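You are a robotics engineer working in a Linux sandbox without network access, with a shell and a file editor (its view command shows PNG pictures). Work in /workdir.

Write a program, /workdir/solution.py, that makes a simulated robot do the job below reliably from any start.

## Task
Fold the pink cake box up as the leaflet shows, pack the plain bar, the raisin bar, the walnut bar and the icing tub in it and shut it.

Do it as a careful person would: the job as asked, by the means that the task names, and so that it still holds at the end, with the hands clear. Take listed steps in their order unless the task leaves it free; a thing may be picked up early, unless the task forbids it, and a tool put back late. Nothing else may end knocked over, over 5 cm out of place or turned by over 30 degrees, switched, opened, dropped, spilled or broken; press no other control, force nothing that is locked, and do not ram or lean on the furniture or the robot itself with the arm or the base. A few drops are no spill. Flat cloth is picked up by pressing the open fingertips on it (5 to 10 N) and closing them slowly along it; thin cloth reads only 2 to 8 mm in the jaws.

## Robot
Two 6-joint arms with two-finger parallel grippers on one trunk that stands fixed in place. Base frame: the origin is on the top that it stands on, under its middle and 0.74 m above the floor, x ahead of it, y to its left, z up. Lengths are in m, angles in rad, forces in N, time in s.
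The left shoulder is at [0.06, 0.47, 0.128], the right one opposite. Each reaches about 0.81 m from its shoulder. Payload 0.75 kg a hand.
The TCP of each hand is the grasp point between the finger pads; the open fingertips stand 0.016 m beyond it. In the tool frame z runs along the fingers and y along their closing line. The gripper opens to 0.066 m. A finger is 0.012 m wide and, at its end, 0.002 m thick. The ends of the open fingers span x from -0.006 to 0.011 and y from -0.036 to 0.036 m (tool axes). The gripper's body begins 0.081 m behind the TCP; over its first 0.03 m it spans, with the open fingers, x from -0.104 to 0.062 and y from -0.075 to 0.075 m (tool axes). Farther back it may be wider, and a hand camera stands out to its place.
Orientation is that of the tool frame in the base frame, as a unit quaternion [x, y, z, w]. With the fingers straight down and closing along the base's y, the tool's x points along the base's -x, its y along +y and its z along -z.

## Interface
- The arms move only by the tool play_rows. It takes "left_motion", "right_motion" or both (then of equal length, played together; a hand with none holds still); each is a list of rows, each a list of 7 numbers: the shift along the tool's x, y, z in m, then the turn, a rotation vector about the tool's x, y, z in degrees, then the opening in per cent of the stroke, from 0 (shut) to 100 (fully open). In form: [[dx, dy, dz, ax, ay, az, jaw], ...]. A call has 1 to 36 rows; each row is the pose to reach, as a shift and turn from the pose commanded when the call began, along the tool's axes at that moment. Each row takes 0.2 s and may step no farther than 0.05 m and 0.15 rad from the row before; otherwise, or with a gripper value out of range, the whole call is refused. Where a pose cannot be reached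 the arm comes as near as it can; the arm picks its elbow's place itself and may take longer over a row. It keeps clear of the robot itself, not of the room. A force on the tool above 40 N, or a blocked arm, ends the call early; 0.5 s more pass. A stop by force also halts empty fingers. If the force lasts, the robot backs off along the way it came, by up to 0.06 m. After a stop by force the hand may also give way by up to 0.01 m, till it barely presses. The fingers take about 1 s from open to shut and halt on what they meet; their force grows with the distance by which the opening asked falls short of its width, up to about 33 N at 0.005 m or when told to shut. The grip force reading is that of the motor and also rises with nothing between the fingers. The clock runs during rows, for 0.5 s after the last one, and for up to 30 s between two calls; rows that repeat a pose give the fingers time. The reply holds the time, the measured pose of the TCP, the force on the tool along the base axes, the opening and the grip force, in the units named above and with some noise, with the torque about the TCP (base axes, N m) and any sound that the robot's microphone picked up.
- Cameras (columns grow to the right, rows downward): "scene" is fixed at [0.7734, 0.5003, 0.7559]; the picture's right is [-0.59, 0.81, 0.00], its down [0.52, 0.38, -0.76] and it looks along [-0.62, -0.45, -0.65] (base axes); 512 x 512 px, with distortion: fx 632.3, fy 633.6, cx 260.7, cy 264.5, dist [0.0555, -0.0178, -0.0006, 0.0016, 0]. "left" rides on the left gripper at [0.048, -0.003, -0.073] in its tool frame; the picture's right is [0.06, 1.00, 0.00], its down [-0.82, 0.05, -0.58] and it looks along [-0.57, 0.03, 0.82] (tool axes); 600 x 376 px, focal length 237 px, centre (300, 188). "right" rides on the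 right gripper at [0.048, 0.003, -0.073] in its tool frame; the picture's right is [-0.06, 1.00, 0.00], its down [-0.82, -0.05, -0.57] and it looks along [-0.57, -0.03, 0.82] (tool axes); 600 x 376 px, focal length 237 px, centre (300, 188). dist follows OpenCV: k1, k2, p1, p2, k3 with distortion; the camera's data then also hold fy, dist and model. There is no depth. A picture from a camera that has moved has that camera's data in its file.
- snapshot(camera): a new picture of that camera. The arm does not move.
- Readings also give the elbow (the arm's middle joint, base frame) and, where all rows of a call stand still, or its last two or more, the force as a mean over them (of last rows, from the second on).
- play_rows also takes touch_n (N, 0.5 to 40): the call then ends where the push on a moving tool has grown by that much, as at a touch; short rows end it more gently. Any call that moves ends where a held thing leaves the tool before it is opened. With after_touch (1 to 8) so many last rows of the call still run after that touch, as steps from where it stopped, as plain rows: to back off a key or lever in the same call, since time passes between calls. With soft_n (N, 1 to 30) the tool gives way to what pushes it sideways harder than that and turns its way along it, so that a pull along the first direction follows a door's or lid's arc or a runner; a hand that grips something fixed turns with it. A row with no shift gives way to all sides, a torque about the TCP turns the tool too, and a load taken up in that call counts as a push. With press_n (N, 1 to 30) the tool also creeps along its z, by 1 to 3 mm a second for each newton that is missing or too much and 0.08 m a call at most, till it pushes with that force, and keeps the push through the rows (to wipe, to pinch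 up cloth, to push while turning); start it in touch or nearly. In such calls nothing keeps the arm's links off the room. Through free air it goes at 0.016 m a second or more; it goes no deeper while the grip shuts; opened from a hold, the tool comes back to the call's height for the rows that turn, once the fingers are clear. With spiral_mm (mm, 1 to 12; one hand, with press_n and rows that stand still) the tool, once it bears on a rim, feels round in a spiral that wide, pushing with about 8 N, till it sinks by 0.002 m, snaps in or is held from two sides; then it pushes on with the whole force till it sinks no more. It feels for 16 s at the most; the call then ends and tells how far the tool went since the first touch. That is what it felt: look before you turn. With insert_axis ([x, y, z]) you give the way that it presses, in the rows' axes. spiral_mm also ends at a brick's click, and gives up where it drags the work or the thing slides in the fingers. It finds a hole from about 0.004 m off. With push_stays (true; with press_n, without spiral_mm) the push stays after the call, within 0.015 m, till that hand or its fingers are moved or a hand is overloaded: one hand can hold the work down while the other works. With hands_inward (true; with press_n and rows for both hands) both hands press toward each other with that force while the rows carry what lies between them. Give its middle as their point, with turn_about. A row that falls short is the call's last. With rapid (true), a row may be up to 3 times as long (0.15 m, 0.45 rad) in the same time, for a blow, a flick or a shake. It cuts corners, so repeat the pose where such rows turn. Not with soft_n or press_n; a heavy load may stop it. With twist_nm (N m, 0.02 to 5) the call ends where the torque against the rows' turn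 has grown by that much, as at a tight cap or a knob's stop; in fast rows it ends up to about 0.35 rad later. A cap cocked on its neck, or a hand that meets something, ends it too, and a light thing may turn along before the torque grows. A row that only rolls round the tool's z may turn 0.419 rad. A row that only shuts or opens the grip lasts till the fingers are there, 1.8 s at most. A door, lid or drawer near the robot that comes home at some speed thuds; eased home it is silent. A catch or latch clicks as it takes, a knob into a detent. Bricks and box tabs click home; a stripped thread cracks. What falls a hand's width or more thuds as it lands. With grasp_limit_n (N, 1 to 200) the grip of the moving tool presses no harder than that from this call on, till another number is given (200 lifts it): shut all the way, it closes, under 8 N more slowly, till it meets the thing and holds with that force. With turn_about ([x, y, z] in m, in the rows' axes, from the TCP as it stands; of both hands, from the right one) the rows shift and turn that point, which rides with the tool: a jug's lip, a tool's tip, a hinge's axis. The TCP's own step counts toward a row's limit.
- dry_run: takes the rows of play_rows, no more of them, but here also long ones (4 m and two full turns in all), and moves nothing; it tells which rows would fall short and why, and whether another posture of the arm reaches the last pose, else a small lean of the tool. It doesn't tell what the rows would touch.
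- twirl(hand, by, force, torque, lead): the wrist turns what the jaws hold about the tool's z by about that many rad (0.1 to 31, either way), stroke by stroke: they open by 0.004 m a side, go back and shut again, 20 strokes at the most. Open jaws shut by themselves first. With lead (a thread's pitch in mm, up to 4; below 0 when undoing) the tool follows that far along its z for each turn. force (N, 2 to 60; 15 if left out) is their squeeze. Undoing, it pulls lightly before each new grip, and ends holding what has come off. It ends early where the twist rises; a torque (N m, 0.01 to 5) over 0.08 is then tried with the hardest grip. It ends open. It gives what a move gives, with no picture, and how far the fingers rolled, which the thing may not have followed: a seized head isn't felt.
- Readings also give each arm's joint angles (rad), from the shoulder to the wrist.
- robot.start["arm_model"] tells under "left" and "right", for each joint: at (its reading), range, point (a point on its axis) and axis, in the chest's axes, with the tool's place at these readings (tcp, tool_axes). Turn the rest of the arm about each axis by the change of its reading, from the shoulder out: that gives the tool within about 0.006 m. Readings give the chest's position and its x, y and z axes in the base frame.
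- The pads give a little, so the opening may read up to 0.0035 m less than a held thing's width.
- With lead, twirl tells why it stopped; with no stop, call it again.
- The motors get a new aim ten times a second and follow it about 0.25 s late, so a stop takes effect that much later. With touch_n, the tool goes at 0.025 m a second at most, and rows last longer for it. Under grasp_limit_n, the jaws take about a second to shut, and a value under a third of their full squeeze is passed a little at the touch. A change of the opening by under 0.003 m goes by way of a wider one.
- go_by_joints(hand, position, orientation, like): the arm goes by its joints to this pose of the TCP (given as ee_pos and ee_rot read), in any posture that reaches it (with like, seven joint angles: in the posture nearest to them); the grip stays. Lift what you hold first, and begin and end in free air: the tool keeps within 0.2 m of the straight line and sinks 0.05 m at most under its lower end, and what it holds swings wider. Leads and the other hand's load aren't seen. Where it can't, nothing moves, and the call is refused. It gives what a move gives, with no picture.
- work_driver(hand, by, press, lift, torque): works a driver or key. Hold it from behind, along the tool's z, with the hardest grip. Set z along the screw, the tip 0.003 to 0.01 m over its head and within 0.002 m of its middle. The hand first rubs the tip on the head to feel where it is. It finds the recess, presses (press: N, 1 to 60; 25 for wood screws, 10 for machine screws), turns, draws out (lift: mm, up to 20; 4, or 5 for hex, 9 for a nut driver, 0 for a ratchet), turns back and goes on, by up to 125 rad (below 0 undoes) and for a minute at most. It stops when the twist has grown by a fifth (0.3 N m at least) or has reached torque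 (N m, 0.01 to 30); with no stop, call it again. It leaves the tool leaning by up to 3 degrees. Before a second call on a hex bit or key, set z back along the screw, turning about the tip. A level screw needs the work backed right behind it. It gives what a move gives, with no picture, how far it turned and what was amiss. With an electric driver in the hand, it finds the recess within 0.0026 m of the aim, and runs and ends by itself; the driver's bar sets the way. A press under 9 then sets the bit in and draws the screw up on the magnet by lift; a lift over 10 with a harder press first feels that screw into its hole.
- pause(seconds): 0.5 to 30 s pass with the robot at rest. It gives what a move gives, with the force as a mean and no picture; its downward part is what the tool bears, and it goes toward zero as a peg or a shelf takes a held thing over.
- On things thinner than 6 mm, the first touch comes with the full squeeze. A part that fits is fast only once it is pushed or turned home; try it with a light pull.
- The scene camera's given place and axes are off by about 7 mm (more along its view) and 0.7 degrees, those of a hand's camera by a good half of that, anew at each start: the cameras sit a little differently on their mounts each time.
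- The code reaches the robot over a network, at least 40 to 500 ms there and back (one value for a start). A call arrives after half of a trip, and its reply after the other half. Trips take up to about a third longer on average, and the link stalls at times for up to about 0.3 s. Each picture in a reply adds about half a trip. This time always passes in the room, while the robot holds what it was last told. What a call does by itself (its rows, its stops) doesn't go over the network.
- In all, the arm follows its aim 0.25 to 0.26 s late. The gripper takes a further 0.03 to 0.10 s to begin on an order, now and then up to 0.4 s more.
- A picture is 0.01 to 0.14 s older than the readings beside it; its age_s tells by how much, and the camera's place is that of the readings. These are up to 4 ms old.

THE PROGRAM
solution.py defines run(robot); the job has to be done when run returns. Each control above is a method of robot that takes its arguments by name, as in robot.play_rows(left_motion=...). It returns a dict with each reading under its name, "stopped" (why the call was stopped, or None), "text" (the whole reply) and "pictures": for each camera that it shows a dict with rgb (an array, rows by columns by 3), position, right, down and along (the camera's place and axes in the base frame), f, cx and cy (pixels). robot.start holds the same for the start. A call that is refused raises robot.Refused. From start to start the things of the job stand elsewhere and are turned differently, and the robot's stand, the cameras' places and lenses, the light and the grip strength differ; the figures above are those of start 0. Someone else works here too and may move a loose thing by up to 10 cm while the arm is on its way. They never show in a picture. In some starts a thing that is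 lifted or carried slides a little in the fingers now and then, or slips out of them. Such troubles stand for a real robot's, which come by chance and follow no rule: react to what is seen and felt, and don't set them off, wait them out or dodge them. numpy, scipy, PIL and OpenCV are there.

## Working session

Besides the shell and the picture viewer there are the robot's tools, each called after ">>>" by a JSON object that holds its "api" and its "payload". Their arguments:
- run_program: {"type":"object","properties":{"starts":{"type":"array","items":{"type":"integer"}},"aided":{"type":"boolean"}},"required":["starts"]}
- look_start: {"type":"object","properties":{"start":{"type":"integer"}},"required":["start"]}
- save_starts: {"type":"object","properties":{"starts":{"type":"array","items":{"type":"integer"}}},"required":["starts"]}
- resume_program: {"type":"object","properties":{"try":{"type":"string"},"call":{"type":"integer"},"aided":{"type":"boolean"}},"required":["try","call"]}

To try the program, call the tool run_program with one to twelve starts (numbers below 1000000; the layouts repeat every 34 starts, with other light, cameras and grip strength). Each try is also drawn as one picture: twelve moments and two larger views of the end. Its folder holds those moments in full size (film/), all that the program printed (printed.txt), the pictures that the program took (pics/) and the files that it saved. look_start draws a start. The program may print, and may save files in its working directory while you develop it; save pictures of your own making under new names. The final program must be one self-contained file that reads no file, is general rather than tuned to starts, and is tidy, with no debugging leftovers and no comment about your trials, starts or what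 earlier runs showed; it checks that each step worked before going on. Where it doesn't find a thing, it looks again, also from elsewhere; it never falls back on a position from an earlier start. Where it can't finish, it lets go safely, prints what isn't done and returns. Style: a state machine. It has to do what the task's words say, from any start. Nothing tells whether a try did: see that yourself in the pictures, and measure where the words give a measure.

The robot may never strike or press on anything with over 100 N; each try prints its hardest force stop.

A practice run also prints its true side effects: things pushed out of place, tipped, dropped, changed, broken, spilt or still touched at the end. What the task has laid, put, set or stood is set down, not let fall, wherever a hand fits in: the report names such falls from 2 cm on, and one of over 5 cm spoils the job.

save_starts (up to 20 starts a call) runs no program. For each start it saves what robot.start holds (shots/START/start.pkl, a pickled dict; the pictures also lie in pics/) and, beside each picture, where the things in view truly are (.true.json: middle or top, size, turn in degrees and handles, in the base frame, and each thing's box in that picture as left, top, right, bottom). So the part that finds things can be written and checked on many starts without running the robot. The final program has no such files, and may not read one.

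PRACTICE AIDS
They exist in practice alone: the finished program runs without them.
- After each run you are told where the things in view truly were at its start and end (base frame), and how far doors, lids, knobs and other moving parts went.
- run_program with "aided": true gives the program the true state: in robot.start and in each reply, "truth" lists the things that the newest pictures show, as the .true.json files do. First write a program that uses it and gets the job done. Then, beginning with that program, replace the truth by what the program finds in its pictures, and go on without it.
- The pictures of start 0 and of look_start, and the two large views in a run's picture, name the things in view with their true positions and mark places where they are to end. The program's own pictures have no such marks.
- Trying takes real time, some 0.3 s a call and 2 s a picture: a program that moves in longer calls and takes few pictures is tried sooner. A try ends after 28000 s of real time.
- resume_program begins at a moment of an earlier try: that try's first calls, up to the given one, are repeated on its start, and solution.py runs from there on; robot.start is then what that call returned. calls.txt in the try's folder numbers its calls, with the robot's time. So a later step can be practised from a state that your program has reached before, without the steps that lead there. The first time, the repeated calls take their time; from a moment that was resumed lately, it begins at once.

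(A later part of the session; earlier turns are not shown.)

View /workdir/v/packed.png

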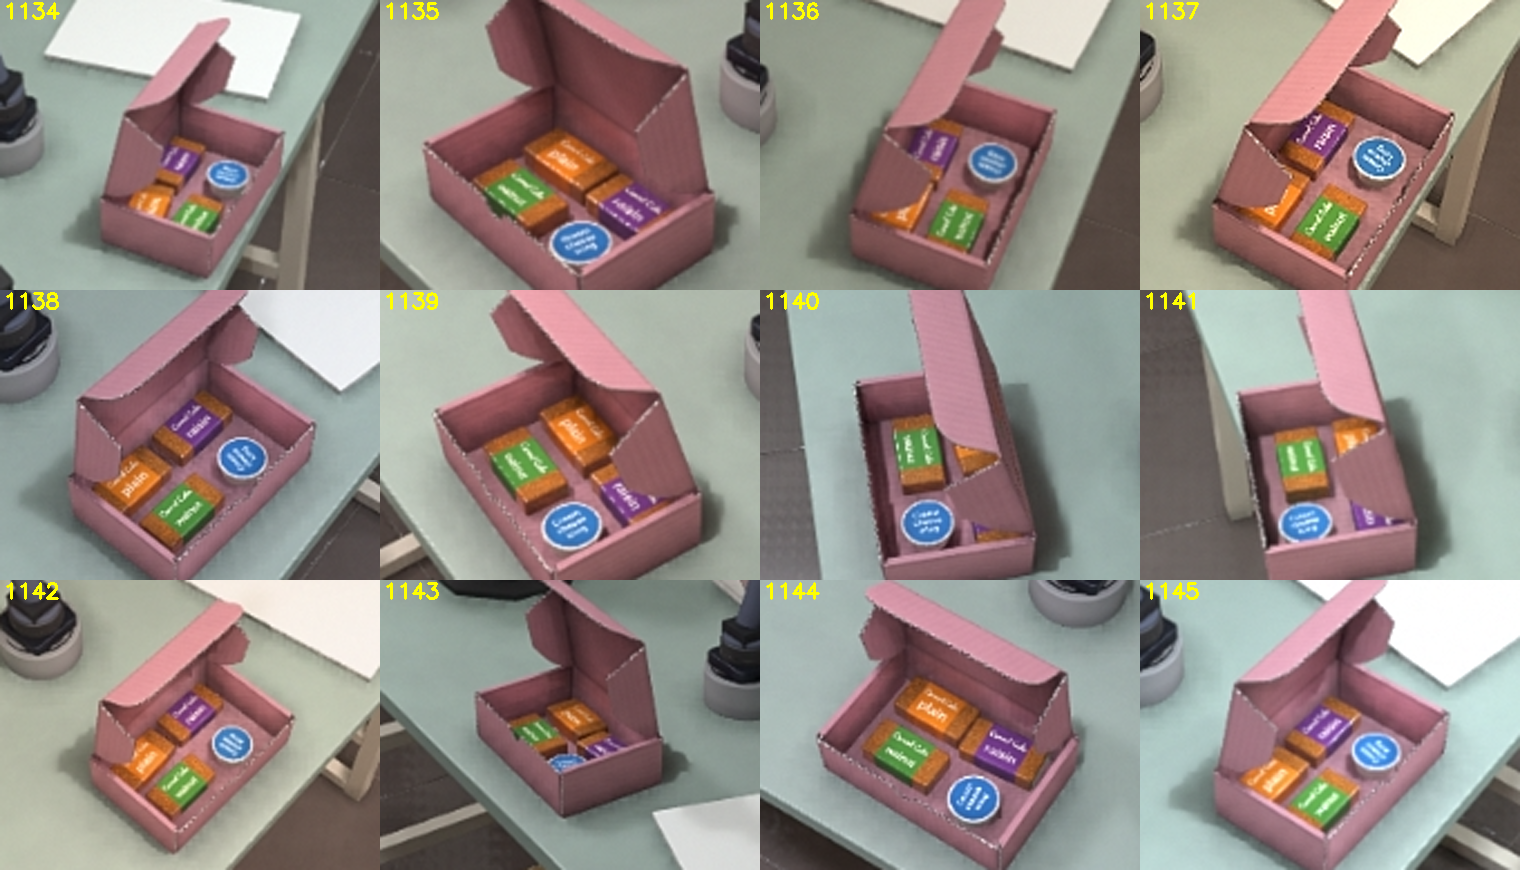

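View /workdir/v/shut_a.png

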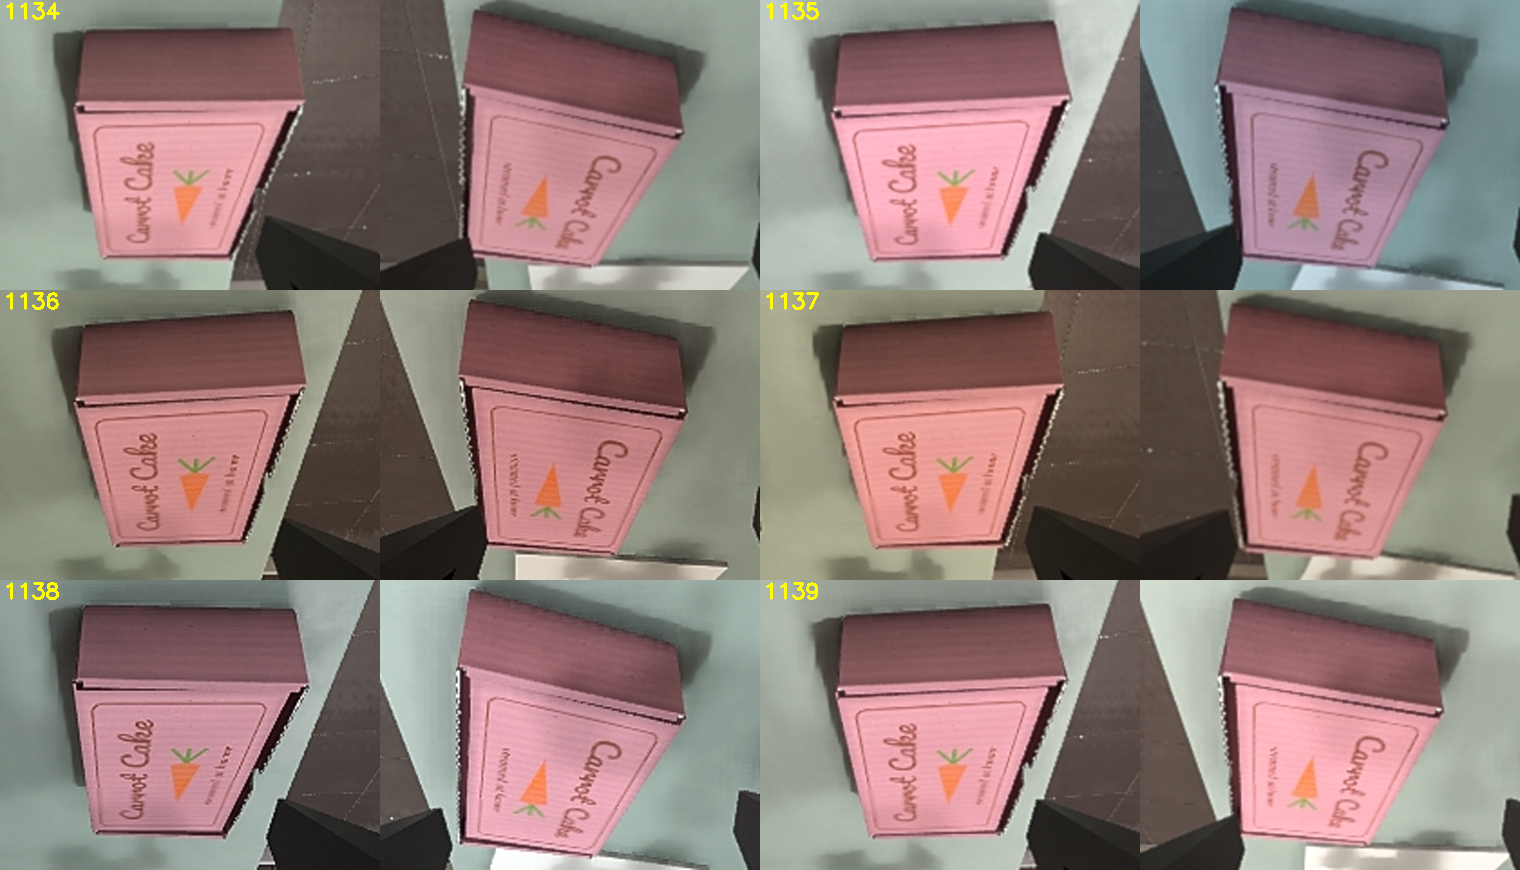

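View /workdir/v/shut_b.png

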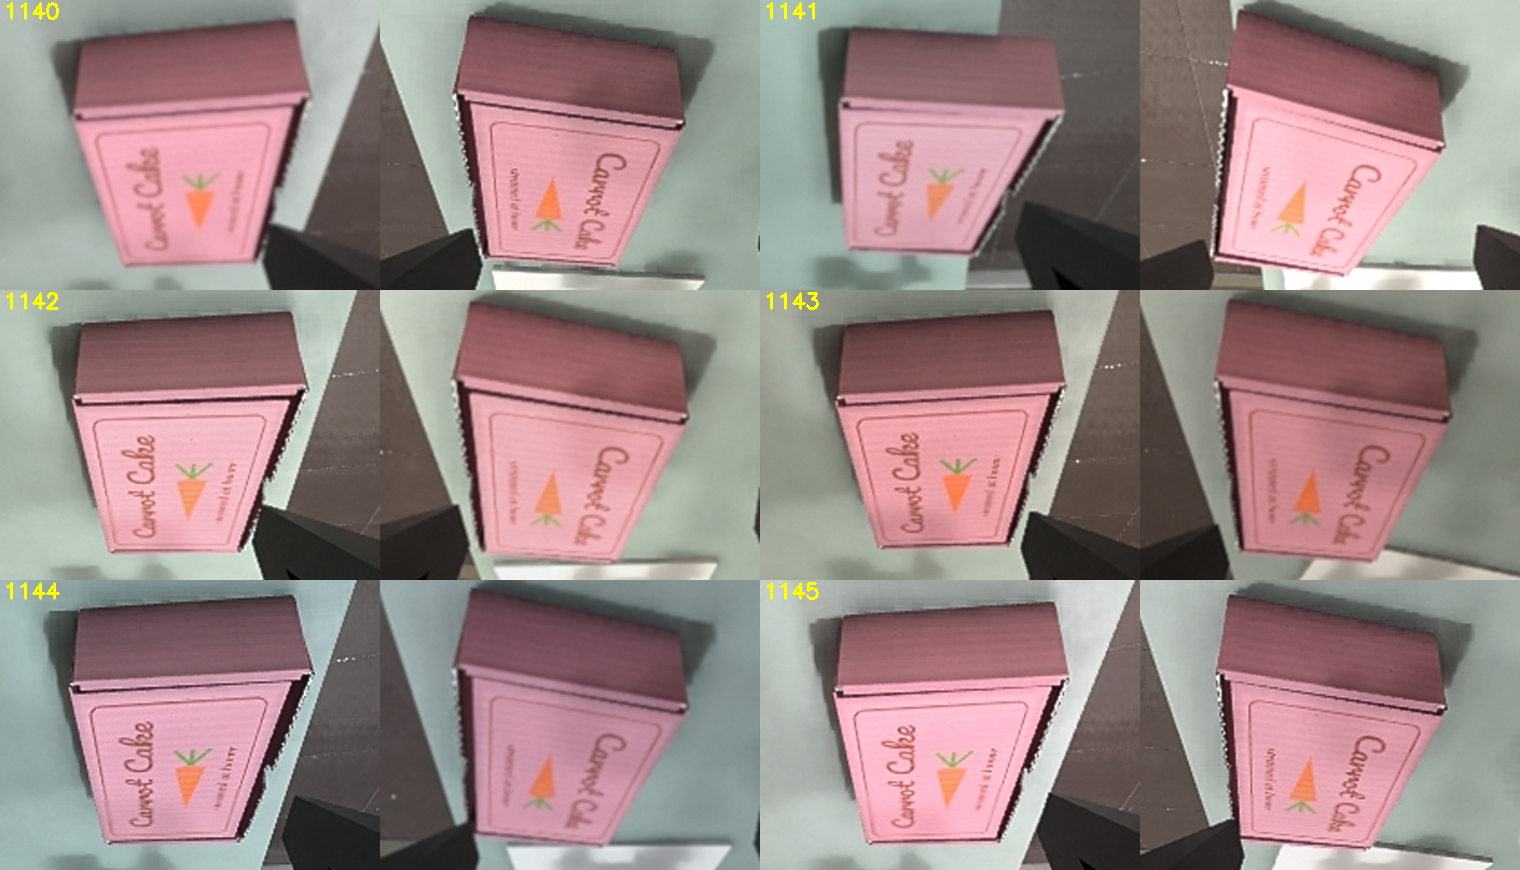

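```bash
cd /workdir; ls runs/059_start1134; head -5 runs/059_start1134/calls.txt | cut -c1-220; for s in 1134 1137 1143 1144 1145; do echo "## $s"; grep -n -i "stop\|limit at" runs/059_start$s/calls.txt | cut -c1-200 | head; echo pauses; grep -n "pause" runs/059_start$s/calls.txt | cut -c1-90 | head -14; done
```

```text
calls.txt
film
film.png
pics
printed.txt
solution.py
1 6.3 s play_rows
2 6.4 s snapshot
3 11.4 s play_rows
4 11.5 s snapshot
5 13.3 s play_rows
## 1134
pauses
103:103 235.9 s pause
153:153 365.0 s pause
176:176 418.7 s pause
195:195 450.6 s pause
220:220 505.5 s pause
235:235 530.5 s pause
343:343 746.4 s pause
355:355 772.4 s pause
374:374 821.1 s pause
386:386 846.8 s pause
515:515 1088.0 s pause
558:558 1171.6 s pause
## 1137
pauses
78:78 174.5 s pause
79:79 175.7 s pause
80:80 176.8 s pause
81:81 178.0 s pause
82:82 179.1 s pause
83:83 180.2 s pause
90:90 206.1 s pause
138:138 336.4 s pause
161:161 391.5 s pause
179:179 423.2 s pause
205:205 481.0 s pause
223:223 513.9 s pause
343:343 782.4 s pause
355:355 809.2 s pause
## 1143
pauses
107:107 243.0 s pause
158:158 373.7 s pause
180:180 427.6 s pause
197:197 455.5 s pause
222:222 511.4 s pause
236:236 535.5 s pause
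372:372 833.9 s pause
384:384 860.3 s pause
403:403 908.9 s pause
415:415 934.9 s pause
538:538 1170.1 s pause
580:580 1253.7 s pause
## 1144
pauses
105:105 244.2 s pause
151:151 372.3 s pause
174:174 428.0 s pause
191:191 458.0 s pause
216:216 513.7 s pause
232:232 543.1 s pause
344:344 798.3 s pause
356:356 824.8 s pause
375:375 875.2 s pause
387:387 900.9 s pause
505:505 1137.3 s pause
548:548 1224.3 s pause
## 1145
pauses
84:84 204.7 s pause
134:134 343.6 s pause
157:157 401.1 s pause
174:174 429.2 s pause
198:198 486.9 s pause
236:236 571.4 s pause
357:357 848.0 s pause
369:369 877.3 s pause
388:388 930.1 s pause
400:400 959.1 s pause
533:533 1242.4 s pause
577:577 1336.7 s pause
```

>>> {"api": "run_program", "payload": {"starts": [1146,1147,1148,1149,1150,1151,1152,1153,1154,1155,1156,1157]}}

```text
start 1146: the program ran to its end; ended at 1500 s after 611 calls; force stops 1, the hardest at 48 N; side effects: none; picture: runs/060_start1146/film.png
truly, at the start (base frame, m): pink cake box middle [0.177, -0.124, 0.001], turned 91.0 degrees; plain bar middle [0.229, 0.284, 0.02], turned 103.0 degrees; pink cake box inside top [0.173, -0.124, 0.002], turned 91.0 degrees; raisin bar middle [0.156, 0.283, 0.02], turned 95.0 degrees; icing tub middle [0.018, 0.25, 0.021], turned 100.0 degrees; pink cake box right front ear middle [0.262, -0.002, 0.001], turned to -0.0 degrees (shut 90.0, open 0.0); pink cake box right outer wall middle [0.174, 0.001, 0.001], turned to 0.0 degrees (shut 90.0, open 0.0); pink cake box right wall top middle [0.174, 0.031, 0.001], turned to 0.0 degrees (shut 90.0, open 0.0); pink cake box right inner wall middle [0.173, 0.062, 0.001], turned to 0.0 degrees (shut 90.0, open 0.0); pink cake box front wall middle [0.266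, -0.122, 0.001], turned to 0.0 degrees (shut 90.0, open 0.0); pink cake box right back ear middle [0.086, -0.005, 0.001], turned to 0.0 degrees (shut 90.0, open 0.0); pink cake box back wall middle [0.087, -0.126, 0.001], turned to -0.0 degrees (shut 90.0, open 0.0); pink cake box left front ear middle [0.267, -0.243, 0.001], turned to -0.0 degrees (shut 90.0, open 0.0); pink cake box left outer wall middle [0.179, -0.248, 0.001], turned to 0.0 degrees (shut 90.0, open 0.0); small cutting board middle [0.125, 0.27, 0.005], turned 100.0 degrees; pink cake box left wall top middle [0.18, -0.279, 0.001], turned to 0.0 degrees (shut 90.0, open 0.0)
truly, at the end (base frame, m): 
truly, parts that move: pink cake box right front ear turns from 90 (shut) to 0 (open) degrees: -0 at the start, -33.2 to 155.1 on the way, 89.5 at the end; pink cake box right outer wall turns from 90 (shut) to 0 (open) degrees: 0 at the start, -0.1 to 90.4 on the way, 89.5 at the end; pink cake box right wall top turns from 90 (shut) to 0 (open) degrees: 0 at the start, 0 to 101.1 on the way, 88.7 at the end; pink cake box right inner wall turns from 90 (shut) to 0 (open) degrees: 0 at the start, 0 to 105.5 on the way, 90.5 at the end; pink cake box front wall turns from 90 (shut) to 0 (open) degrees: 0 at the start, -1.2 to 151.3 on the way, 88.3 at the end; pink cake box right back ear turns from 90 (shut) to 0 (open) degrees: 0 at the start, -63.7 to 151.8 on the way, 89.5 at the end; pink cake box back wall turns from 90 (shut) to 0 (open) degrees: -0 at the start, -1.1 to 158.7 on the way, 87.5 at the end; pink cake box left front ear turns from 90 (shut) to 0 (open) degrees: -0 at the start, -33.2 to 154.4 on the way, 89.5 at the end
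Trying to line the box up for the back wall: stopped in row 3 (right hand): the force on the tool passed its limit at 48 N (the readings are from after the stop); the commanded pose is now the measured one
The box is folded, packed and shut.

start 1147: the program ran to its end; ended at 1499 s after 595 calls; force stops 0; side effects: none; picture: runs/060_start1147/film.png
truly, at the start (base frame, m): pink cake box middle [0.198, -0.034, 0.001], turned 57.0 degrees; plain bar middle [0.207, 0.276, 0.02], turned 85.0 degrees; pink cake box inside top [0.195, -0.032, 0.002], turned 57.0 degrees; raisin bar middle [0.138, 0.298, 0.02], turned 77.0 degrees; walnut bar middle [0.065, 0.296, 0.02], turned 86.0 degrees; icing tub middle [-0.003, 0.311, 0.021], turned 82.0 degrees; small cutting board middle [0.104, 0.296, 0.005], turned 82.0 degrees; pink cake box right inner wall middle [0.3, 0.121, 0.001], turned to 0.0 degrees (shut 90.0, open 0.0); pink cake box left front ear middle [0.205, -0.183, 0.001], turned to -0.0 degrees (shut 90.0, open 0.0); pink cake box right wall top middle [0.283, 0.096, 0.001], turned to 0.0 degrees (shut 90.0, open 0.0); pink cake box right back ear middle [0.191, 0.115, 0.001], turned to 0.0 degrees (shut 90.0, open 0.0); pink cake box right outer wall middle [0.266, 0.07, 0.001], turned to 0.0 degrees (shut 90.0, open 0.0); pink cake box right lid wing middle [0.107, 0.156, 0.001], turned to 0.0 degrees (shut 90.0, open 0.0)
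truly, at the end (base frame, m): 
truly, parts that move: pink cake box right inner wall turns from 90 (shut) to 0 (open) degrees: 0 at the start, 0 to 105.8 on the way, 90.5 at the end; pink cake box left front ear turns from 90 (shut) to 0 (open) degrees: -0 at the start, -12.2 to 154.3 on the way, 89.5 at the end; pink cake box right wall top turns from 90 (shut) to 0 (open) degrees: 0 at the start, 0 to 101.2 on the way, 88.8 at the end; pink cake box right back ear turns from 90 (shut) to 0 (open) degrees: 0 at the start, -61.6 to 148.3 on the way, 89.5 at the end; pink cake box right outer wall turns from 90 (shut) to 0 (open) degrees: 0 at the start, -0.1 to 90.5 on the way, 89.5 at the end; pink cake box right lid wing turns from 90 (shut) to 0 (open) degrees: 0 at the start, -2.1 to 157.8 on the way, 92.3 at the end; pink cake box left outer wall turns from 90 (shut) to 0 (open) degrees: 0 at the start, -0.2 to 91.3 on the way, 89.5 at the end; pink cake box front wall turns from 90 (shut) to 0 (open) degrees: 0 at the start, -0.8 to 143.7 on the way, 85.6 at the end
The box is folded, packed and shut.

start 1148: the program ran to its end; ended at 1195 s after 557 calls; force stops 0; side effects: none; picture: runs/060_start1148/film.png
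truly, at the start (base frame, m): pink cake box middle [0.246, -0.083, 0.001], turned 82.0 degrees; plain bar middle [0.284, 0.3, 0.02], turned 91.0 degrees; pink cake box inside top [0.242, -0.082, 0.002], turned 82.0 degrees; raisin bar middle [0.212, 0.315, 0.02], turned 83.0 degrees; walnut bar middle [0.14, 0.305, 0.02], turned 92.0 degrees; icing tub middle [0.071, 0.312, 0.021], turned 88.0 degrees; small cutting board middle [0.179, 0.309, 0.005], turned 88.0 degrees; pink cake box left inner wall middle [0.221, -0.267, 0.001], turned to 0.0 degrees (shut 90.0, open 0.0); pink cake box left front ear middle [0.317, -0.214, 0.001], turned to -0.0 degrees (shut 90.0, open 0.0); pink cake box left wall top middle [0.225, -0.237, 0.001], turned to 0.0 degrees (shut 90.0, open 0.0); pink cake box left outer wall middle [0.23, -0.206, 0.001], turned to 0.0 degrees (shut 90.0, open 0.0); pink cake box right inner wall middle [0.271, 0.101, 0.001], turned to 0.0 degrees (shut 90.0, open 0.0); pink cake box right wall top middle [0.267, 0.071, 0.001], turned to 0.0 degrees (shut 90.0, open 0.0); pink cake box right outer wall middle [0.263, 0.041, 0.001], turned to 0.0 degrees (shut 90.0, open 0.0); pink cake box right back ear middle [0.175, 0.048, 0.001], turned to 0.0 degrees (shut 90.0, open 0.0); pink cake box left back ear middle [0.143, -0.191, 0.001], turned to 0.0 degrees (shut 90.0, open 0.0)
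truly, at the end (base frame, m): small cutting board middle [0.179, 0.309, 0.005], turned 88.0 degrees
truly, parts that move: pink cake box left inner wall turns from 90 (shut) to 0 (open) degrees: 0 at the start, -0.1 to 106.1 on the way, 91 at the end; pink cake box left front ear turns from 90 (shut) to 0 (open) degrees: -0 at the start, -35.2 to 154.6 on the way, 89.5 at the end; pink cake box left wall top turns from 90 (shut) to 0 (open) degrees: 0 at the start, 0 to 103.7 on the way, 88.3 at the end; pink cake box left outer wall turns from 90 (shut) to 0 (open) degrees: 0 at the start, -0.4 to 90.4 on the way, 89.5 at the end; pink cake box right inner wall turns from 90 (shut) to 0 (open) degrees: 0 at the start, 0 to 105.3 on the way, 90.8 at the end; pink cake box right wall top turns from 90 (shut) to 0 (open) degrees: 0 at the start, 0 to 103.7 on the way, 88.4 at the end; pink cake box right outer wall turns from 90 (shut) to 0 (open) degrees: 0 at the start, -0.1 to 90.4 on the way, 89.5 at the end; pink cake box right back ear turns from 90 (shut) to 0 (open) degrees: 0 at the start, -61.8 to 151.2 on the way, 89.5 at the end
The box is folded, packed and shut.

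start 1149: the program ran to its end; ended at 1205 s after 553 calls; force stops 0; side effects: none; picture: runs/060_start1149/film.png
truly, at the start (base frame, m): pink cake box middle [0.207, -0.075, 0.001], turned 129.0 degrees; plain bar middle [0.206, 0.252, 0.02], turned 84.0 degrees; pink cake box inside top [0.204, -0.077, 0.002], turned 129.0 degrees; raisin bar middle [0.137, 0.275, 0.02], turned 76.0 degrees; walnut bar middle [0.064, 0.274, 0.02], turned 85.0 degrees; icing tub middle [-0.004, 0.29, 0.021], turned 81.0 degrees; pink cake box left inner wall middle [0.323, -0.22, 0.001], turned to 0.0 degrees (shut 90.0, open 0.0); pink cake box left wall top middle [0.304, -0.196, 0.001], turned to 0.0 degrees (shut 90.0, open 0.0); pink cake box left back ear middle [0.213, -0.224, 0.001], turned to 0.0 degrees (shut 90.0, open 0.0); pink cake box left outer wall middle [0.285, -0.172, 0.001], turned to 0.0 degrees (shut 90.0, open 0.0); pink cake box left lid wing middle [0.134, -0.272, 0.001], turned to 0.0 degrees (shut 90.0, open 0.0); pink cake box left front ear middle [0.351, -0.114, 0.001], turned to -0.0 degrees (shut 90.0, open 0.0); small cutting board middle [0.103, 0.273, 0.005], turned 81.0 degrees
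truly, at the end (base frame, m): 
truly, parts that move: pink cake box left inner wall turns from 90 (shut) to 0 (open) degrees: 0 at the start, 0 to 107.1 on the way, 91.3 at the end; pink cake box left wall top turns from 90 (shut) to 0 (open) degrees: 0 at the start, 0 to 103 on the way, 88 at the end; pink cake box left back ear turns from 90 (shut) to 0 (open) degrees: 0 at the start, -50.8 to 151.8 on the way, 89.5 at the end; pink cake box left outer wall turns from 90 (shut) to 0 (open) degrees: 0 at the start, -0.3 to 90.5 on the way, 89.5 at the end; pink cake box left lid wing turns from 90 (shut) to 0 (open) degrees: 0 at the start, 0 to 159.6 on the way, 91.2 at the end; pink cake box left front ear turns from 90 (shut) to 0 (open) degrees: -0 at the start, -21.3 to 155.4 on the way, 89.5 at the end; pink cake box back wall turns from 90 (shut) to 0 (open) degrees: -0 at the start, -1.4 to 156.3 on the way, 86.5 at the end; pink cake box lid turns from 90 (shut) to 0 (open) degrees: 0 at the start, -78.4 to 93.7 on the way, 93.5 at the end
The box is folded, packed and shut.

start 1150: the program ran to its end; ended at 1249 s after 565 calls; force stops 1, the hardest at 40 N; side effects: none; picture: runs/060_start1150/film.png
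truly, at the start (base frame, m): pink cake box middle [0.214, -0.05, 0.001], turned 92.0 degrees; plain bar middle [0.241, 0.295, 0.02], turned 105.0 degrees; pink cake box inside top [0.21, -0.05, 0.002], turned 92.0 degrees; raisin bar middle [0.168, 0.292, 0.02], turned 97.0 degrees; walnut bar middle [0.1, 0.266, 0.02], turned 106.0 degrees; icing tub middle [0.031, 0.257, 0.021], turned 102.0 degrees; pink cake box left inner wall middle [0.222, -0.235, 0.001], turned to 0.0 degrees (shut 90.0, open 0.0); pink cake box left front ear middle [0.307, -0.167, 0.001], turned to -0.0 degrees (shut 90.0, open 0.0); pink cake box left wall top middle [0.22, -0.205, 0.001], turned to 0.0 degrees (shut 90.0, open 0.0); small cutting board middle [0.137, 0.279, 0.005], turned 102.0 degrees; pink cake box left outer wall middle [0.219, -0.174, 0.001], turned to 0.0 degrees (shut 90.0, open 0.0); pink cake box right inner wall middle [0.207, 0.136, 0.001], turned to 0.0 degrees (shut 90.0, open 0.0); pink cake box left back ear middle [0.131, -0.174, 0.001], turned to 0.0 degrees (shut 90.0, open 0.0)
truly, at the end (base frame, m): 
truly, parts that move: pink cake box left inner wall turns from 90 (shut) to 0 (open) degrees: 0 at the start, 0 to 105.8 on the way, 91.4 at the end; pink cake box left front ear turns from 90 (shut) to 0 (open) degrees: -0 at the start, -27.2 to 155.8 on the way, 89.5 at the end; pink cake box left wall top turns from 90 (shut) to 0 (open) degrees: 0 at the start, 0 to 102.5 on the way, 87.8 at the end; pink cake box left outer wall turns from 90 (shut) to 0 (open) degrees: 0 at the start, -0.5 to 90.9 on the way, 89.5 at the end; pink cake box right inner wall turns from 90 (shut) to 0 (open) degrees: 0 at the start, 0 to 104.7 on the way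, 90.7 at the end; pink cake box left back ear turns from 90 (shut) to 0 (open) degrees: 0 at the start, -49.1 to 148.8 on the way, 89.5 at the end; pink cake box back wall turns from 90 (shut) to 0 (open) degrees: -0 at the start, -0.9 to 156.8 on the way, 87 at the end; pink cake box left lid wing turns from 90 (shut) to 0 (open) degrees: 0 at the start, -6.4 to 157.3 on the way, 92.7 at the end
The box is folded, packed and shut.

start 1151: the program ran to its end; ended at 1186 s after 540 calls; force stops 0; side effects: none; picture: runs/060_start1151/film.png
truly, at the start (base frame, m): pink cake box middle [0.231, -0.125, 0.001], turned 67.0 degrees; plain bar middle [0.229, 0.218, 0.02], turned 67.0 degrees; pink cake box inside top [0.227, -0.123, 0.002], turned 67.0 degrees; raisin bar middle [0.17, 0.261, 0.02], turned 59.0 degrees; walnut bar middle [0.1, 0.282, 0.02], turned 68.0 degrees; icing tub middle [0.041, 0.317, 0.021], turned 64.0 degrees; pink cake box left front ear middle [0.264, -0.27, 0.001], turned to -0.0 degrees (shut 90.0, open 0.0); pink cake box left inner wall middle [0.157, -0.295, 0.001], turned to 0.0 degrees (shut 90.0, open 0.0); pink cake box left wall top middle [0.169, -0.267, 0.001], turned to 0.0 degrees (shut 90.0, open 0.0); small cutting board middle [0.137, 0.269, 0.005], turned 64.0 degrees; pink cake box left outer wall middle [0.181, -0.239, 0.001], turned to 0.0 degrees (shut 90.0, open 0.0); pink cake box front wall middle [0.313, -0.16, 0.001], turned to 0.0 degrees (shut 90.0, open 0.0); pink cake box left back ear middle [0.102, -0.2, 0.001], turned to 0.0 degrees (shut 90.0, open 0.0)
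truly, at the end (base frame, m): 
truly, parts that move: pink cake box left front ear turns from 90 (shut) to 0 (open) degrees: -0 at the start, -27.7 to 157 on the way, 89.5 at the end; pink cake box left inner wall turns from 90 (shut) to 0 (open) degrees: 0 at the start, 0 to 106.4 on the way, 91.5 at the end; pink cake box left wall top turns from 90 (shut) to 0 (open) degrees: 0 at the start, -0.8 to 103.7 on the way, 87.8 at the end; pink cake box left outer wall turns from 90 (shut) to 0 (open) degrees: 0 at the start, -0.3 to 90.5 on the way, 89.5 at the end; pink cake box front wall turns from 90 (shut) to 0 (open) degrees: 0 at the start, -0.8 to 150 on the way, 88.1 at the end; pink cake box left back ear turns from 90 (shut) to 0 (open) degrees: 0 at the start, -48.9 to 150.4 on the way, 89.5 at the end; pink cake box back wall turns from 90 (shut) to 0 (open) degrees: -0 at the start, -1 to 157.6 on the way, 86.9 at the end; pink cake box right outer wall turns from 90 (shut) to 0 (open) degrees: 0 at the start, -0.2 to 90.4 on the way, 89.5 at the end
The box is folded, packed and shut.

start 1152: the program ran to its end; ended at 1243 s after 562 calls; force stops 0; side effects: none; picture: runs/060_start1152/film.png
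truly, at the start (base frame, m): pink cake box middle [0.244, -0.124, 0.001], turned 100.0 degrees; plain bar middle [0.27, 0.245, 0.02], turned 85.0 degrees; pink cake box inside top [0.241, -0.125, 0.002], turned 100.0 degrees; raisin bar middle [0.201, 0.267, 0.02], turned 77.0 degrees; walnut bar middle [0.128, 0.266, 0.02], turned 86.0 degrees; icing tub middle [0.06, 0.281, 0.021], turned 82.0 degrees; pink cake box left inner wall middle [0.276, -0.307, 0.001], turned to 0.0 degrees (shut 90.0, open 0.0); pink cake box left wall top middle [0.271, -0.277, 0.001], turned to 0.0 degrees (shut 90.0, open 0.0); pink cake box left front ear middle [0.352, -0.228, 0.001], turned to -0.0 degrees (shut 90.0, open 0.0); pink cake box left outer wall middle [0.266, -0.247, 0.001], turned to 0.0 degrees (shut 90.0, open 0.0); pink cake box left back ear middle [0.178, -0.258, 0.001], turned to 0.0 degrees (shut 90.0, open 0.0); small cutting board middle [0.167, 0.265, 0.005], turned 82.0 degrees; pink cake box front wall middle [0.332, -0.109, 0.001], turned to 0.0 degrees (shut 90.0, open 0.0); pink cake box left lid wing middle [0.085, -0.262, 0.001], turned to 0.0 degrees (shut 90.0, open 0.0)
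truly, at the end (base frame, m): 
truly, parts that move: pink cake box left inner wall turns from 90 (shut) to 0 (open) degrees: 0 at the start, 0 to 106 on the way, 91.4 at the end; pink cake box left wall top turns from 90 (shut) to 0 (open) degrees: 0 at the start, 0 to 103.7 on the way, 87.9 at the end; pink cake box left front ear turns from 90 (shut) to 0 (open) degrees: -0 at the start, -27.7 to 155.1 on the way, 89.5 at the end; pink cake box left outer wall turns from 90 (shut) to 0 (open) degrees: 0 at the start, -0.4 to 90.5 on the way, 89.5 at the end; pink cake box left back ear turns from 90 (shut) to 0 (open) degrees: 0 at the start, -48 to 152.3 on the way, 89.5 at the end; pink cake box front wall turns from 90 (shut) to 0 (open) degrees: 0 at the start, -0.9 to 150.2 on the way, 87 at the end; pink cake box left lid wing turns from 90 (shut) to 0 (open) degrees: 0 at the start, -6.5 to 159.3 on the way, 92.6 at the end; pink cake box back wall turns from 90 (shut) to 0 (open) degrees: -0 at the start, -1.2 to 157.1 on the way, 87.1 at the end
The box is folded, packed and shut.

start 1153: the program ran to its end; ended at 1384 s after 560 calls; force stops 0; side effects: none; picture: runs/060_start1153/film.png
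truly, at the start (base frame, m): pink cake box middle [0.224, -0.109, 0.001], turned 77.0 degrees; plain bar middle [0.222, 0.269, 0.02], turned 83.0 degrees; pink cake box inside top [0.221, -0.108, 0.002], turned 77.0 degrees; raisin bar middle [0.154, 0.294, 0.02], turned 75.0 degrees; walnut bar middle [0.081, 0.294, 0.02], turned 84.0 degrees; icing tub middle [0.014, 0.311, 0.021], turned 80.0 degrees; small cutting board middle [0.12, 0.292, 0.005], turned 80.0 degrees; pink cake box left front ear middle [0.283, -0.246, 0.001], turned to -0.0 degrees (shut 90.0, open 0.0); pink cake box left inner wall middle [0.183, -0.29, 0.001], turned to 0.0 degrees (shut 90.0, open 0.0); pink cake box left wall top middle [0.19, -0.261, 0.001], turned to 0.0 degrees (shut 90.0, open 0.0); pink cake box left outer wall middle [0.197, -0.231, 0.001], turned to 0.0 degrees (shut 90.0, open 0.0); pink cake box right inner wall middle [0.266, 0.072, 0.001], turned to 0.0 degrees (shut 90.0, open 0.0); pink cake box right wall top middle [0.259, 0.042, 0.001], turned to 0.0 degrees (shut 90.0, open 0.0); pink cake box front wall middle [0.311, -0.129, 0.001], turned to 0.0 degrees (shut 90.0, open 0.0); pink cake box right outer wall middle [0.252, 0.012, 0.001], turned to 0.0 degrees (shut 90.0, open 0.0); pink cake box left back ear middle [0.112, -0.207, 0.001], turned to 0.0 degrees (shut 90.0, open 0.0)
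truly, at the end (base frame, m): 
truly, parts that move: pink cake box left front ear turns from 90 (shut) to 0 (open) degrees: -0 at the start, -27.7 to 153.3 on the way, 89.5 at the end; pink cake box left inner wall turns from 90 (shut) to 0 (open) degrees: 0 at the start, -0.1 to 105.9 on the way, 87.1 at the end; pink cake box left wall top turns from 90 (shut) to 0 (open) degrees: 0 at the start, 0 to 104 on the way, 92.2 at the end; pink cake box left outer wall turns from 90 (shut) to 0 (open) degrees: 0 at the start, -0.1 to 90.5 on the way, 89.5 at the end; pink cake box right inner wall turns from 90 (shut) to 0 (open) degrees: 0 at the start, 0 to 105.2 on the way, 90.5 at the end; pink cake box right wall top turns from 90 (shut) to 0 (open) degrees: 0 at the start, 0 to 101.7 on the way, 88.7 at the end; pink cake box front wall turns from 90 (shut) to 0 (open) degrees: 0 at the start, -1.3 to 150 on the way, 88.4 at the end; pink cake box right outer wall turns from 90 (shut) to 0 (open) degrees: 0 at the start, -0.1 to 90.4 on the way, 89.5 at the end
Trying to slide the tray to the things: the left hand does not get to its place
The box is folded, packed and shut.

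start 1154: the program ran to its end; ended at 1184 s after 535 calls; force stops 0; side effects: none; picture: runs/060_start1154/film.png
truly, at the start (base frame, m): pink cake box middle [0.147, -0.031, 0.001], turned 108.0 degrees; plain bar middle [0.205, 0.285, 0.02], turned 93.0 degrees; pink cake box inside top [0.143, -0.033, 0.002], turned 108.0 degrees; raisin bar middle [0.133, 0.297, 0.02], turned 85.0 degrees; walnut bar middle [0.061, 0.285, 0.02], turned 94.0 degrees; icing tub middle [-0.008, 0.289, 0.021], turned 90.0 degrees; pink cake box left inner wall middle [0.204, -0.208, 0.001], turned to 0.0 degrees (shut 90.0, open 0.0); small cutting board middle [0.1, 0.29, 0.005], turned 90.0 degrees; pink cake box left wall top middle [0.194, -0.179, 0.001], turned to 0.0 degrees (shut 90.0, open 0.0); pink cake box left front ear middle [0.267, -0.119, 0.001], turned to -0.0 degrees (shut 90.0, open 0.0); pink cake box left outer wall middle [0.185, -0.15, 0.001], turned to 0.0 degrees (shut 90.0, open 0.0)
truly, at the end (base frame, m): 
truly, parts that move: pink cake box left inner wall turns from 90 (shut) to 0 (open) degrees: 0 at the start, 0 to 105.4 on the way, 91 at the end; pink cake box left wall top turns from 90 (shut) to 0 (open) degrees: 0 at the start, 0 to 104 on the way, 88.3 at the end; pink cake box left front ear turns from 90 (shut) to 0 (open) degrees: -0 at the start, -27.9 to 153.6 on the way, 89.5 at the end; pink cake box left outer wall turns from 90 (shut) to 0 (open) degrees: 0 at the start, -0.6 to 90.5 on the way, 89.5 at the end; pink cake box left back ear turns from 90 (shut) to 0 (open) degrees: 0 at the start, -53.7 to 151.3 on the way, 89.5 at the end; pink cake box front wall turns from 90 (shut) to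 0 (open) degrees: 0 at the start, -0.5 to 150.2 on the way, 88.7 at the end; pink cake box back wall turns from 90 (shut) to 0 (open) degrees: -0 at the start, -1.3 to 156.7 on the way, 87.6 at the end; pink cake box left lid wing turns from 90 (shut) to 0 (open) degrees: 0 at the start, 0 to 157.2 on the way, 91.6 at the end
The box is folded, packed and shut.

start 1155: the program ran to its end; ended at 1332 s after 628 calls; force stops 0; side effects: none; picture: runs/060_start1155/film.png
truly, at the start (base frame, m): pink cake box middle [0.199, -0.048, 0.001], turned 116.0 degrees; plain bar middle [0.25, 0.269, 0.02], turned 82.0 degrees; pink cake box inside top [0.195, -0.05, 0.002], turned 116.0 degrees; raisin bar middle [0.182, 0.295, 0.02], turned 74.0 degrees; walnut bar middle [0.109, 0.297, 0.02], turned 83.0 degrees; icing tub middle [0.042, 0.315, 0.021], turned 79.0 degrees; pink cake box left inner wall middle [0.281, -0.215, 0.001], turned to 0.0 degrees (shut 90.0, open 0.0); small cutting board middle [0.148, 0.294, 0.005], turned 79.0 degrees; pink cake box left wall top middle [0.267, -0.187, 0.001], turned to 0.0 degrees (shut 90.0, open 0.0); pink cake box left outer wall middle [0.254, -0.16, 0.001], turned to 0.0 degrees (shut 90.0, open 0.0); pink cake box left back ear middle [0.173, -0.195, 0.001], turned to 0.0 degrees (shut 90.0, open 0.0); pink cake box left front ear middle [0.331, -0.117, 0.001], turned to -0.0 degrees (shut 90.0, open 0.0); pink cake box left lid wing middle [0.085, -0.226, 0.001], turned to 0.0 degrees (shut 90.0, open 0.0)
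truly, at the end (base frame, m): 
truly, parts that move: pink cake box left inner wall turns from 90 (shut) to 0 (open) degrees: 0 at the start, -0.1 to 105.9 on the way, 91.6 at the end; pink cake box left wall top turns from 90 (shut) to 0 (open) degrees: 0 at the start, 0 to 101.9 on the way, 87.7 at the end; pink cake box left outer wall turns from 90 (shut) to 0 (open) degrees: 0 at the start, -0.2 to 90.5 on the way, 89.5 at the end; pink cake box left back ear turns from 90 (shut) to 0 (open) degrees: 0 at the start, -56.6 to 153.2 on the way, 89.5 at the end; pink cake box left front ear turns from 90 (shut) to 0 (open) degrees: -0 at the start, -27.7 to 153.6 on the way, 89.5 at the end; pink cake box left lid wing turns from 90 (shut) to 0 (open) degrees: 0 at the start, 0 to 159.6 on the way, 92.7 at the end; pink cake box back wall turns from 90 (shut) to 0 (open) degrees: -0 at the start, -1.3 to 158.4 on the way, 86.6 at the end; pink cake box front wall turns from 90 (shut) to 0 (open) degrees: 0 at the start, -1.1 to 149.6 on the way, 88 at the end
Trying to fold the back wall: the lid is not between the fingers
Trying to slide the tray to the things: the left hand does not get to its place
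The box is folded, packed and shut.

start 1156: the program ran to its end; ended at 1253 s after 612 calls; force stops 0; side effects: none; picture: runs/060_start1156/film.png
truly, at the start (base frame, m): pink cake box middle [0.171, -0.036, 0.001], turned 120.0 degrees; plain bar middle [0.255, 0.303, 0.02], turned 97.0 degrees; pink cake box inside top [0.168, -0.038, 0.002], turned 120.0 degrees; raisin bar middle [0.183, 0.31, 0.02], turned 89.0 degrees; walnut bar middle [0.112, 0.293, 0.02], turned 98.0 degrees; icing tub middle [0.042, 0.294, 0.021], turned 94.0 degrees; pink cake box left inner wall middle [0.264, -0.197, 0.001], turned to 0.0 degrees (shut 90.0, open 0.0); small cutting board middle [0.15, 0.301, 0.005], turned 94.0 degrees; pink cake box left wall top middle [0.249, -0.171, 0.001], turned to 0.0 degrees (shut 90.0, open 0.0); pink cake box left outer wall middle [0.233, -0.144, 0.001], turned to 0.0 degrees (shut 90.0, open 0.0); pink cake box left back ear middle [0.155, -0.185, 0.001], turned to 0.0 degrees (shut 90.0, open 0.0); pink cake box left front ear middle [0.308, -0.097, 0.001], turned to -0.0 degrees (shut 90.0, open 0.0)
truly, at the end (base frame, m): small cutting board middle [0.15, 0.301, 0.005], turned 94.0 degrees
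truly, parts that move: pink cake box left inner wall turns from 90 (shut) to 0 (open) degrees: 0 at the start, 0 to 106.8 on the way, 87.2 at the end; pink cake box left wall top turns from 90 (shut) to 0 (open) degrees: 0 at the start, 0 to 101 on the way, 92.1 at the end; pink cake box left outer wall turns from 90 (shut) to 0 (open) degrees: 0 at the start, -0.2 to 90.5 on the way, 89.5 at the end; pink cake box left back ear turns from 90 (shut) to 0 (open) degrees: 0 at the start, -54.1 to 152.9 on the way, 89.5 at the end; pink cake box left front ear turns from 90 (shut) to 0 (open) degrees: -0 at the start, -27.7 to 160.3 on the way, 89.5 at the end; pink cake box back wall turns from 90 (shut) to 0 (open) degrees: -0 at the start, -1.5 to 158.1 on the way, 86.5 at the end; pink cake box front wall turns from 90 (shut) to 0 (open) degrees: 0 at the start, -1.2 to 149.7 on the way, 87.2 at the end; pink cake box left lid wing turns from 90 (shut) to 0 (open) degrees: 0 at the start, 0 to 158.3 on the way, 93.2 at the end
Trying to pack the raisin bar: stopped in row 8 (left hand): the held thing left the tool; the commanded pose is now the measured one
Trying to pack the walnut bar: stopped in row 8 (left hand): the held thing left the tool; the commanded pose is now the measured one
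Trying to crease the tuck: the left hand does not get to its place
The box is folded, packed and shut.

start 1157: the program ran to its end; ended at 1181 s after 557 calls; force stops 0; side effects: none; picture: runs/060_start1157/film.png
truly, at the start (base frame, m): pink cake box middle [0.206, -0.042, 0.001], turned 68.0 degrees; plain bar middle [0.257, 0.269, 0.02], turned 87.0 degrees; pink cake box inside top [0.202, -0.04, 0.002], turned 68.0 degrees; raisin bar middle [0.187, 0.289, 0.02], turned 79.0 degrees; walnut bar middle [0.114, 0.284, 0.02], turned 88.0 degrees; icing tub middle [0.046, 0.296, 0.021], turned 84.0 degrees; small cutting board middle [0.153, 0.285, 0.005], turned 84.0 degrees; pink cake box left front ear middle [0.241, -0.186, 0.001], turned to -0.0 degrees (shut 90.0, open 0.0); pink cake box left inner wall middle [0.135, -0.213, 0.001], turned to 0.0 degrees (shut 90.0, open 0.0); pink cake box right inner wall middle [0.277, 0.13, 0.001], turned to 0.0 degrees (shut 90.0, open 0.0); pink cake box left wall top middle [0.147, -0.185, 0.001], turned to 0.0 degrees (shut 90.0, open 0.0); pink cake box right wall top middle [0.265, 0.102, 0.001], turned to 0.0 degrees (shut 90.0, open 0.0); pink cake box left outer wall middle [0.158, -0.157, 0.001], turned to 0.0 degrees (shut 90.0, open 0.0)
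truly, at the end (base frame, m): small cutting board middle [0.153, 0.285, 0.005], turned 84.0 degrees
truly, parts that move: pink cake box left front ear turns from 90 (shut) to 0 (open) degrees: -0 at the start, -33.7 to 153.9 on the way, 89.5 at the end; pink cake box left inner wall turns from 90 (shut) to 0 (open) degrees: 0 at the start, 0 to 106.6 on the way, 90.1 at the end; pink cake box right inner wall turns from 90 (shut) to 0 (open) degrees: 0 at the start, 0 to 107.1 on the way, 90.8 at the end; pink cake box left wall top turns from 90 (shut) to 0 (open) degrees: 0 at the start, -0.1 to 103.8 on the way, 89.1 at the end; pink cake box right wall top turns from 90 (shut) to 0 (open) degrees: 0 at the start, 0 to 100.9 on the way, 88.5 at the end; pink cake box left outer wall turns from 90 (shut) to 0 (open) degrees: 0 at the start, -0.1 to 90.5 on the way, 89.5 at the end; pink cake box left back ear turns from 90 (shut) to 0 (open) degrees: 0 at the start, -52.9 to 149.8 on the way, 89.5 at the end; pink cake box front wall turns from 90 (shut) to 0 (open) degrees: 0 at the start, -1.1 to 151.4 on the way, 88.5 at the end
The box is folded, packed and shut.
```

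```bash
cd /workdir; export OMP_NUM_THREADS=1; python dev/ends.py 060
```

```text
(no output)
```

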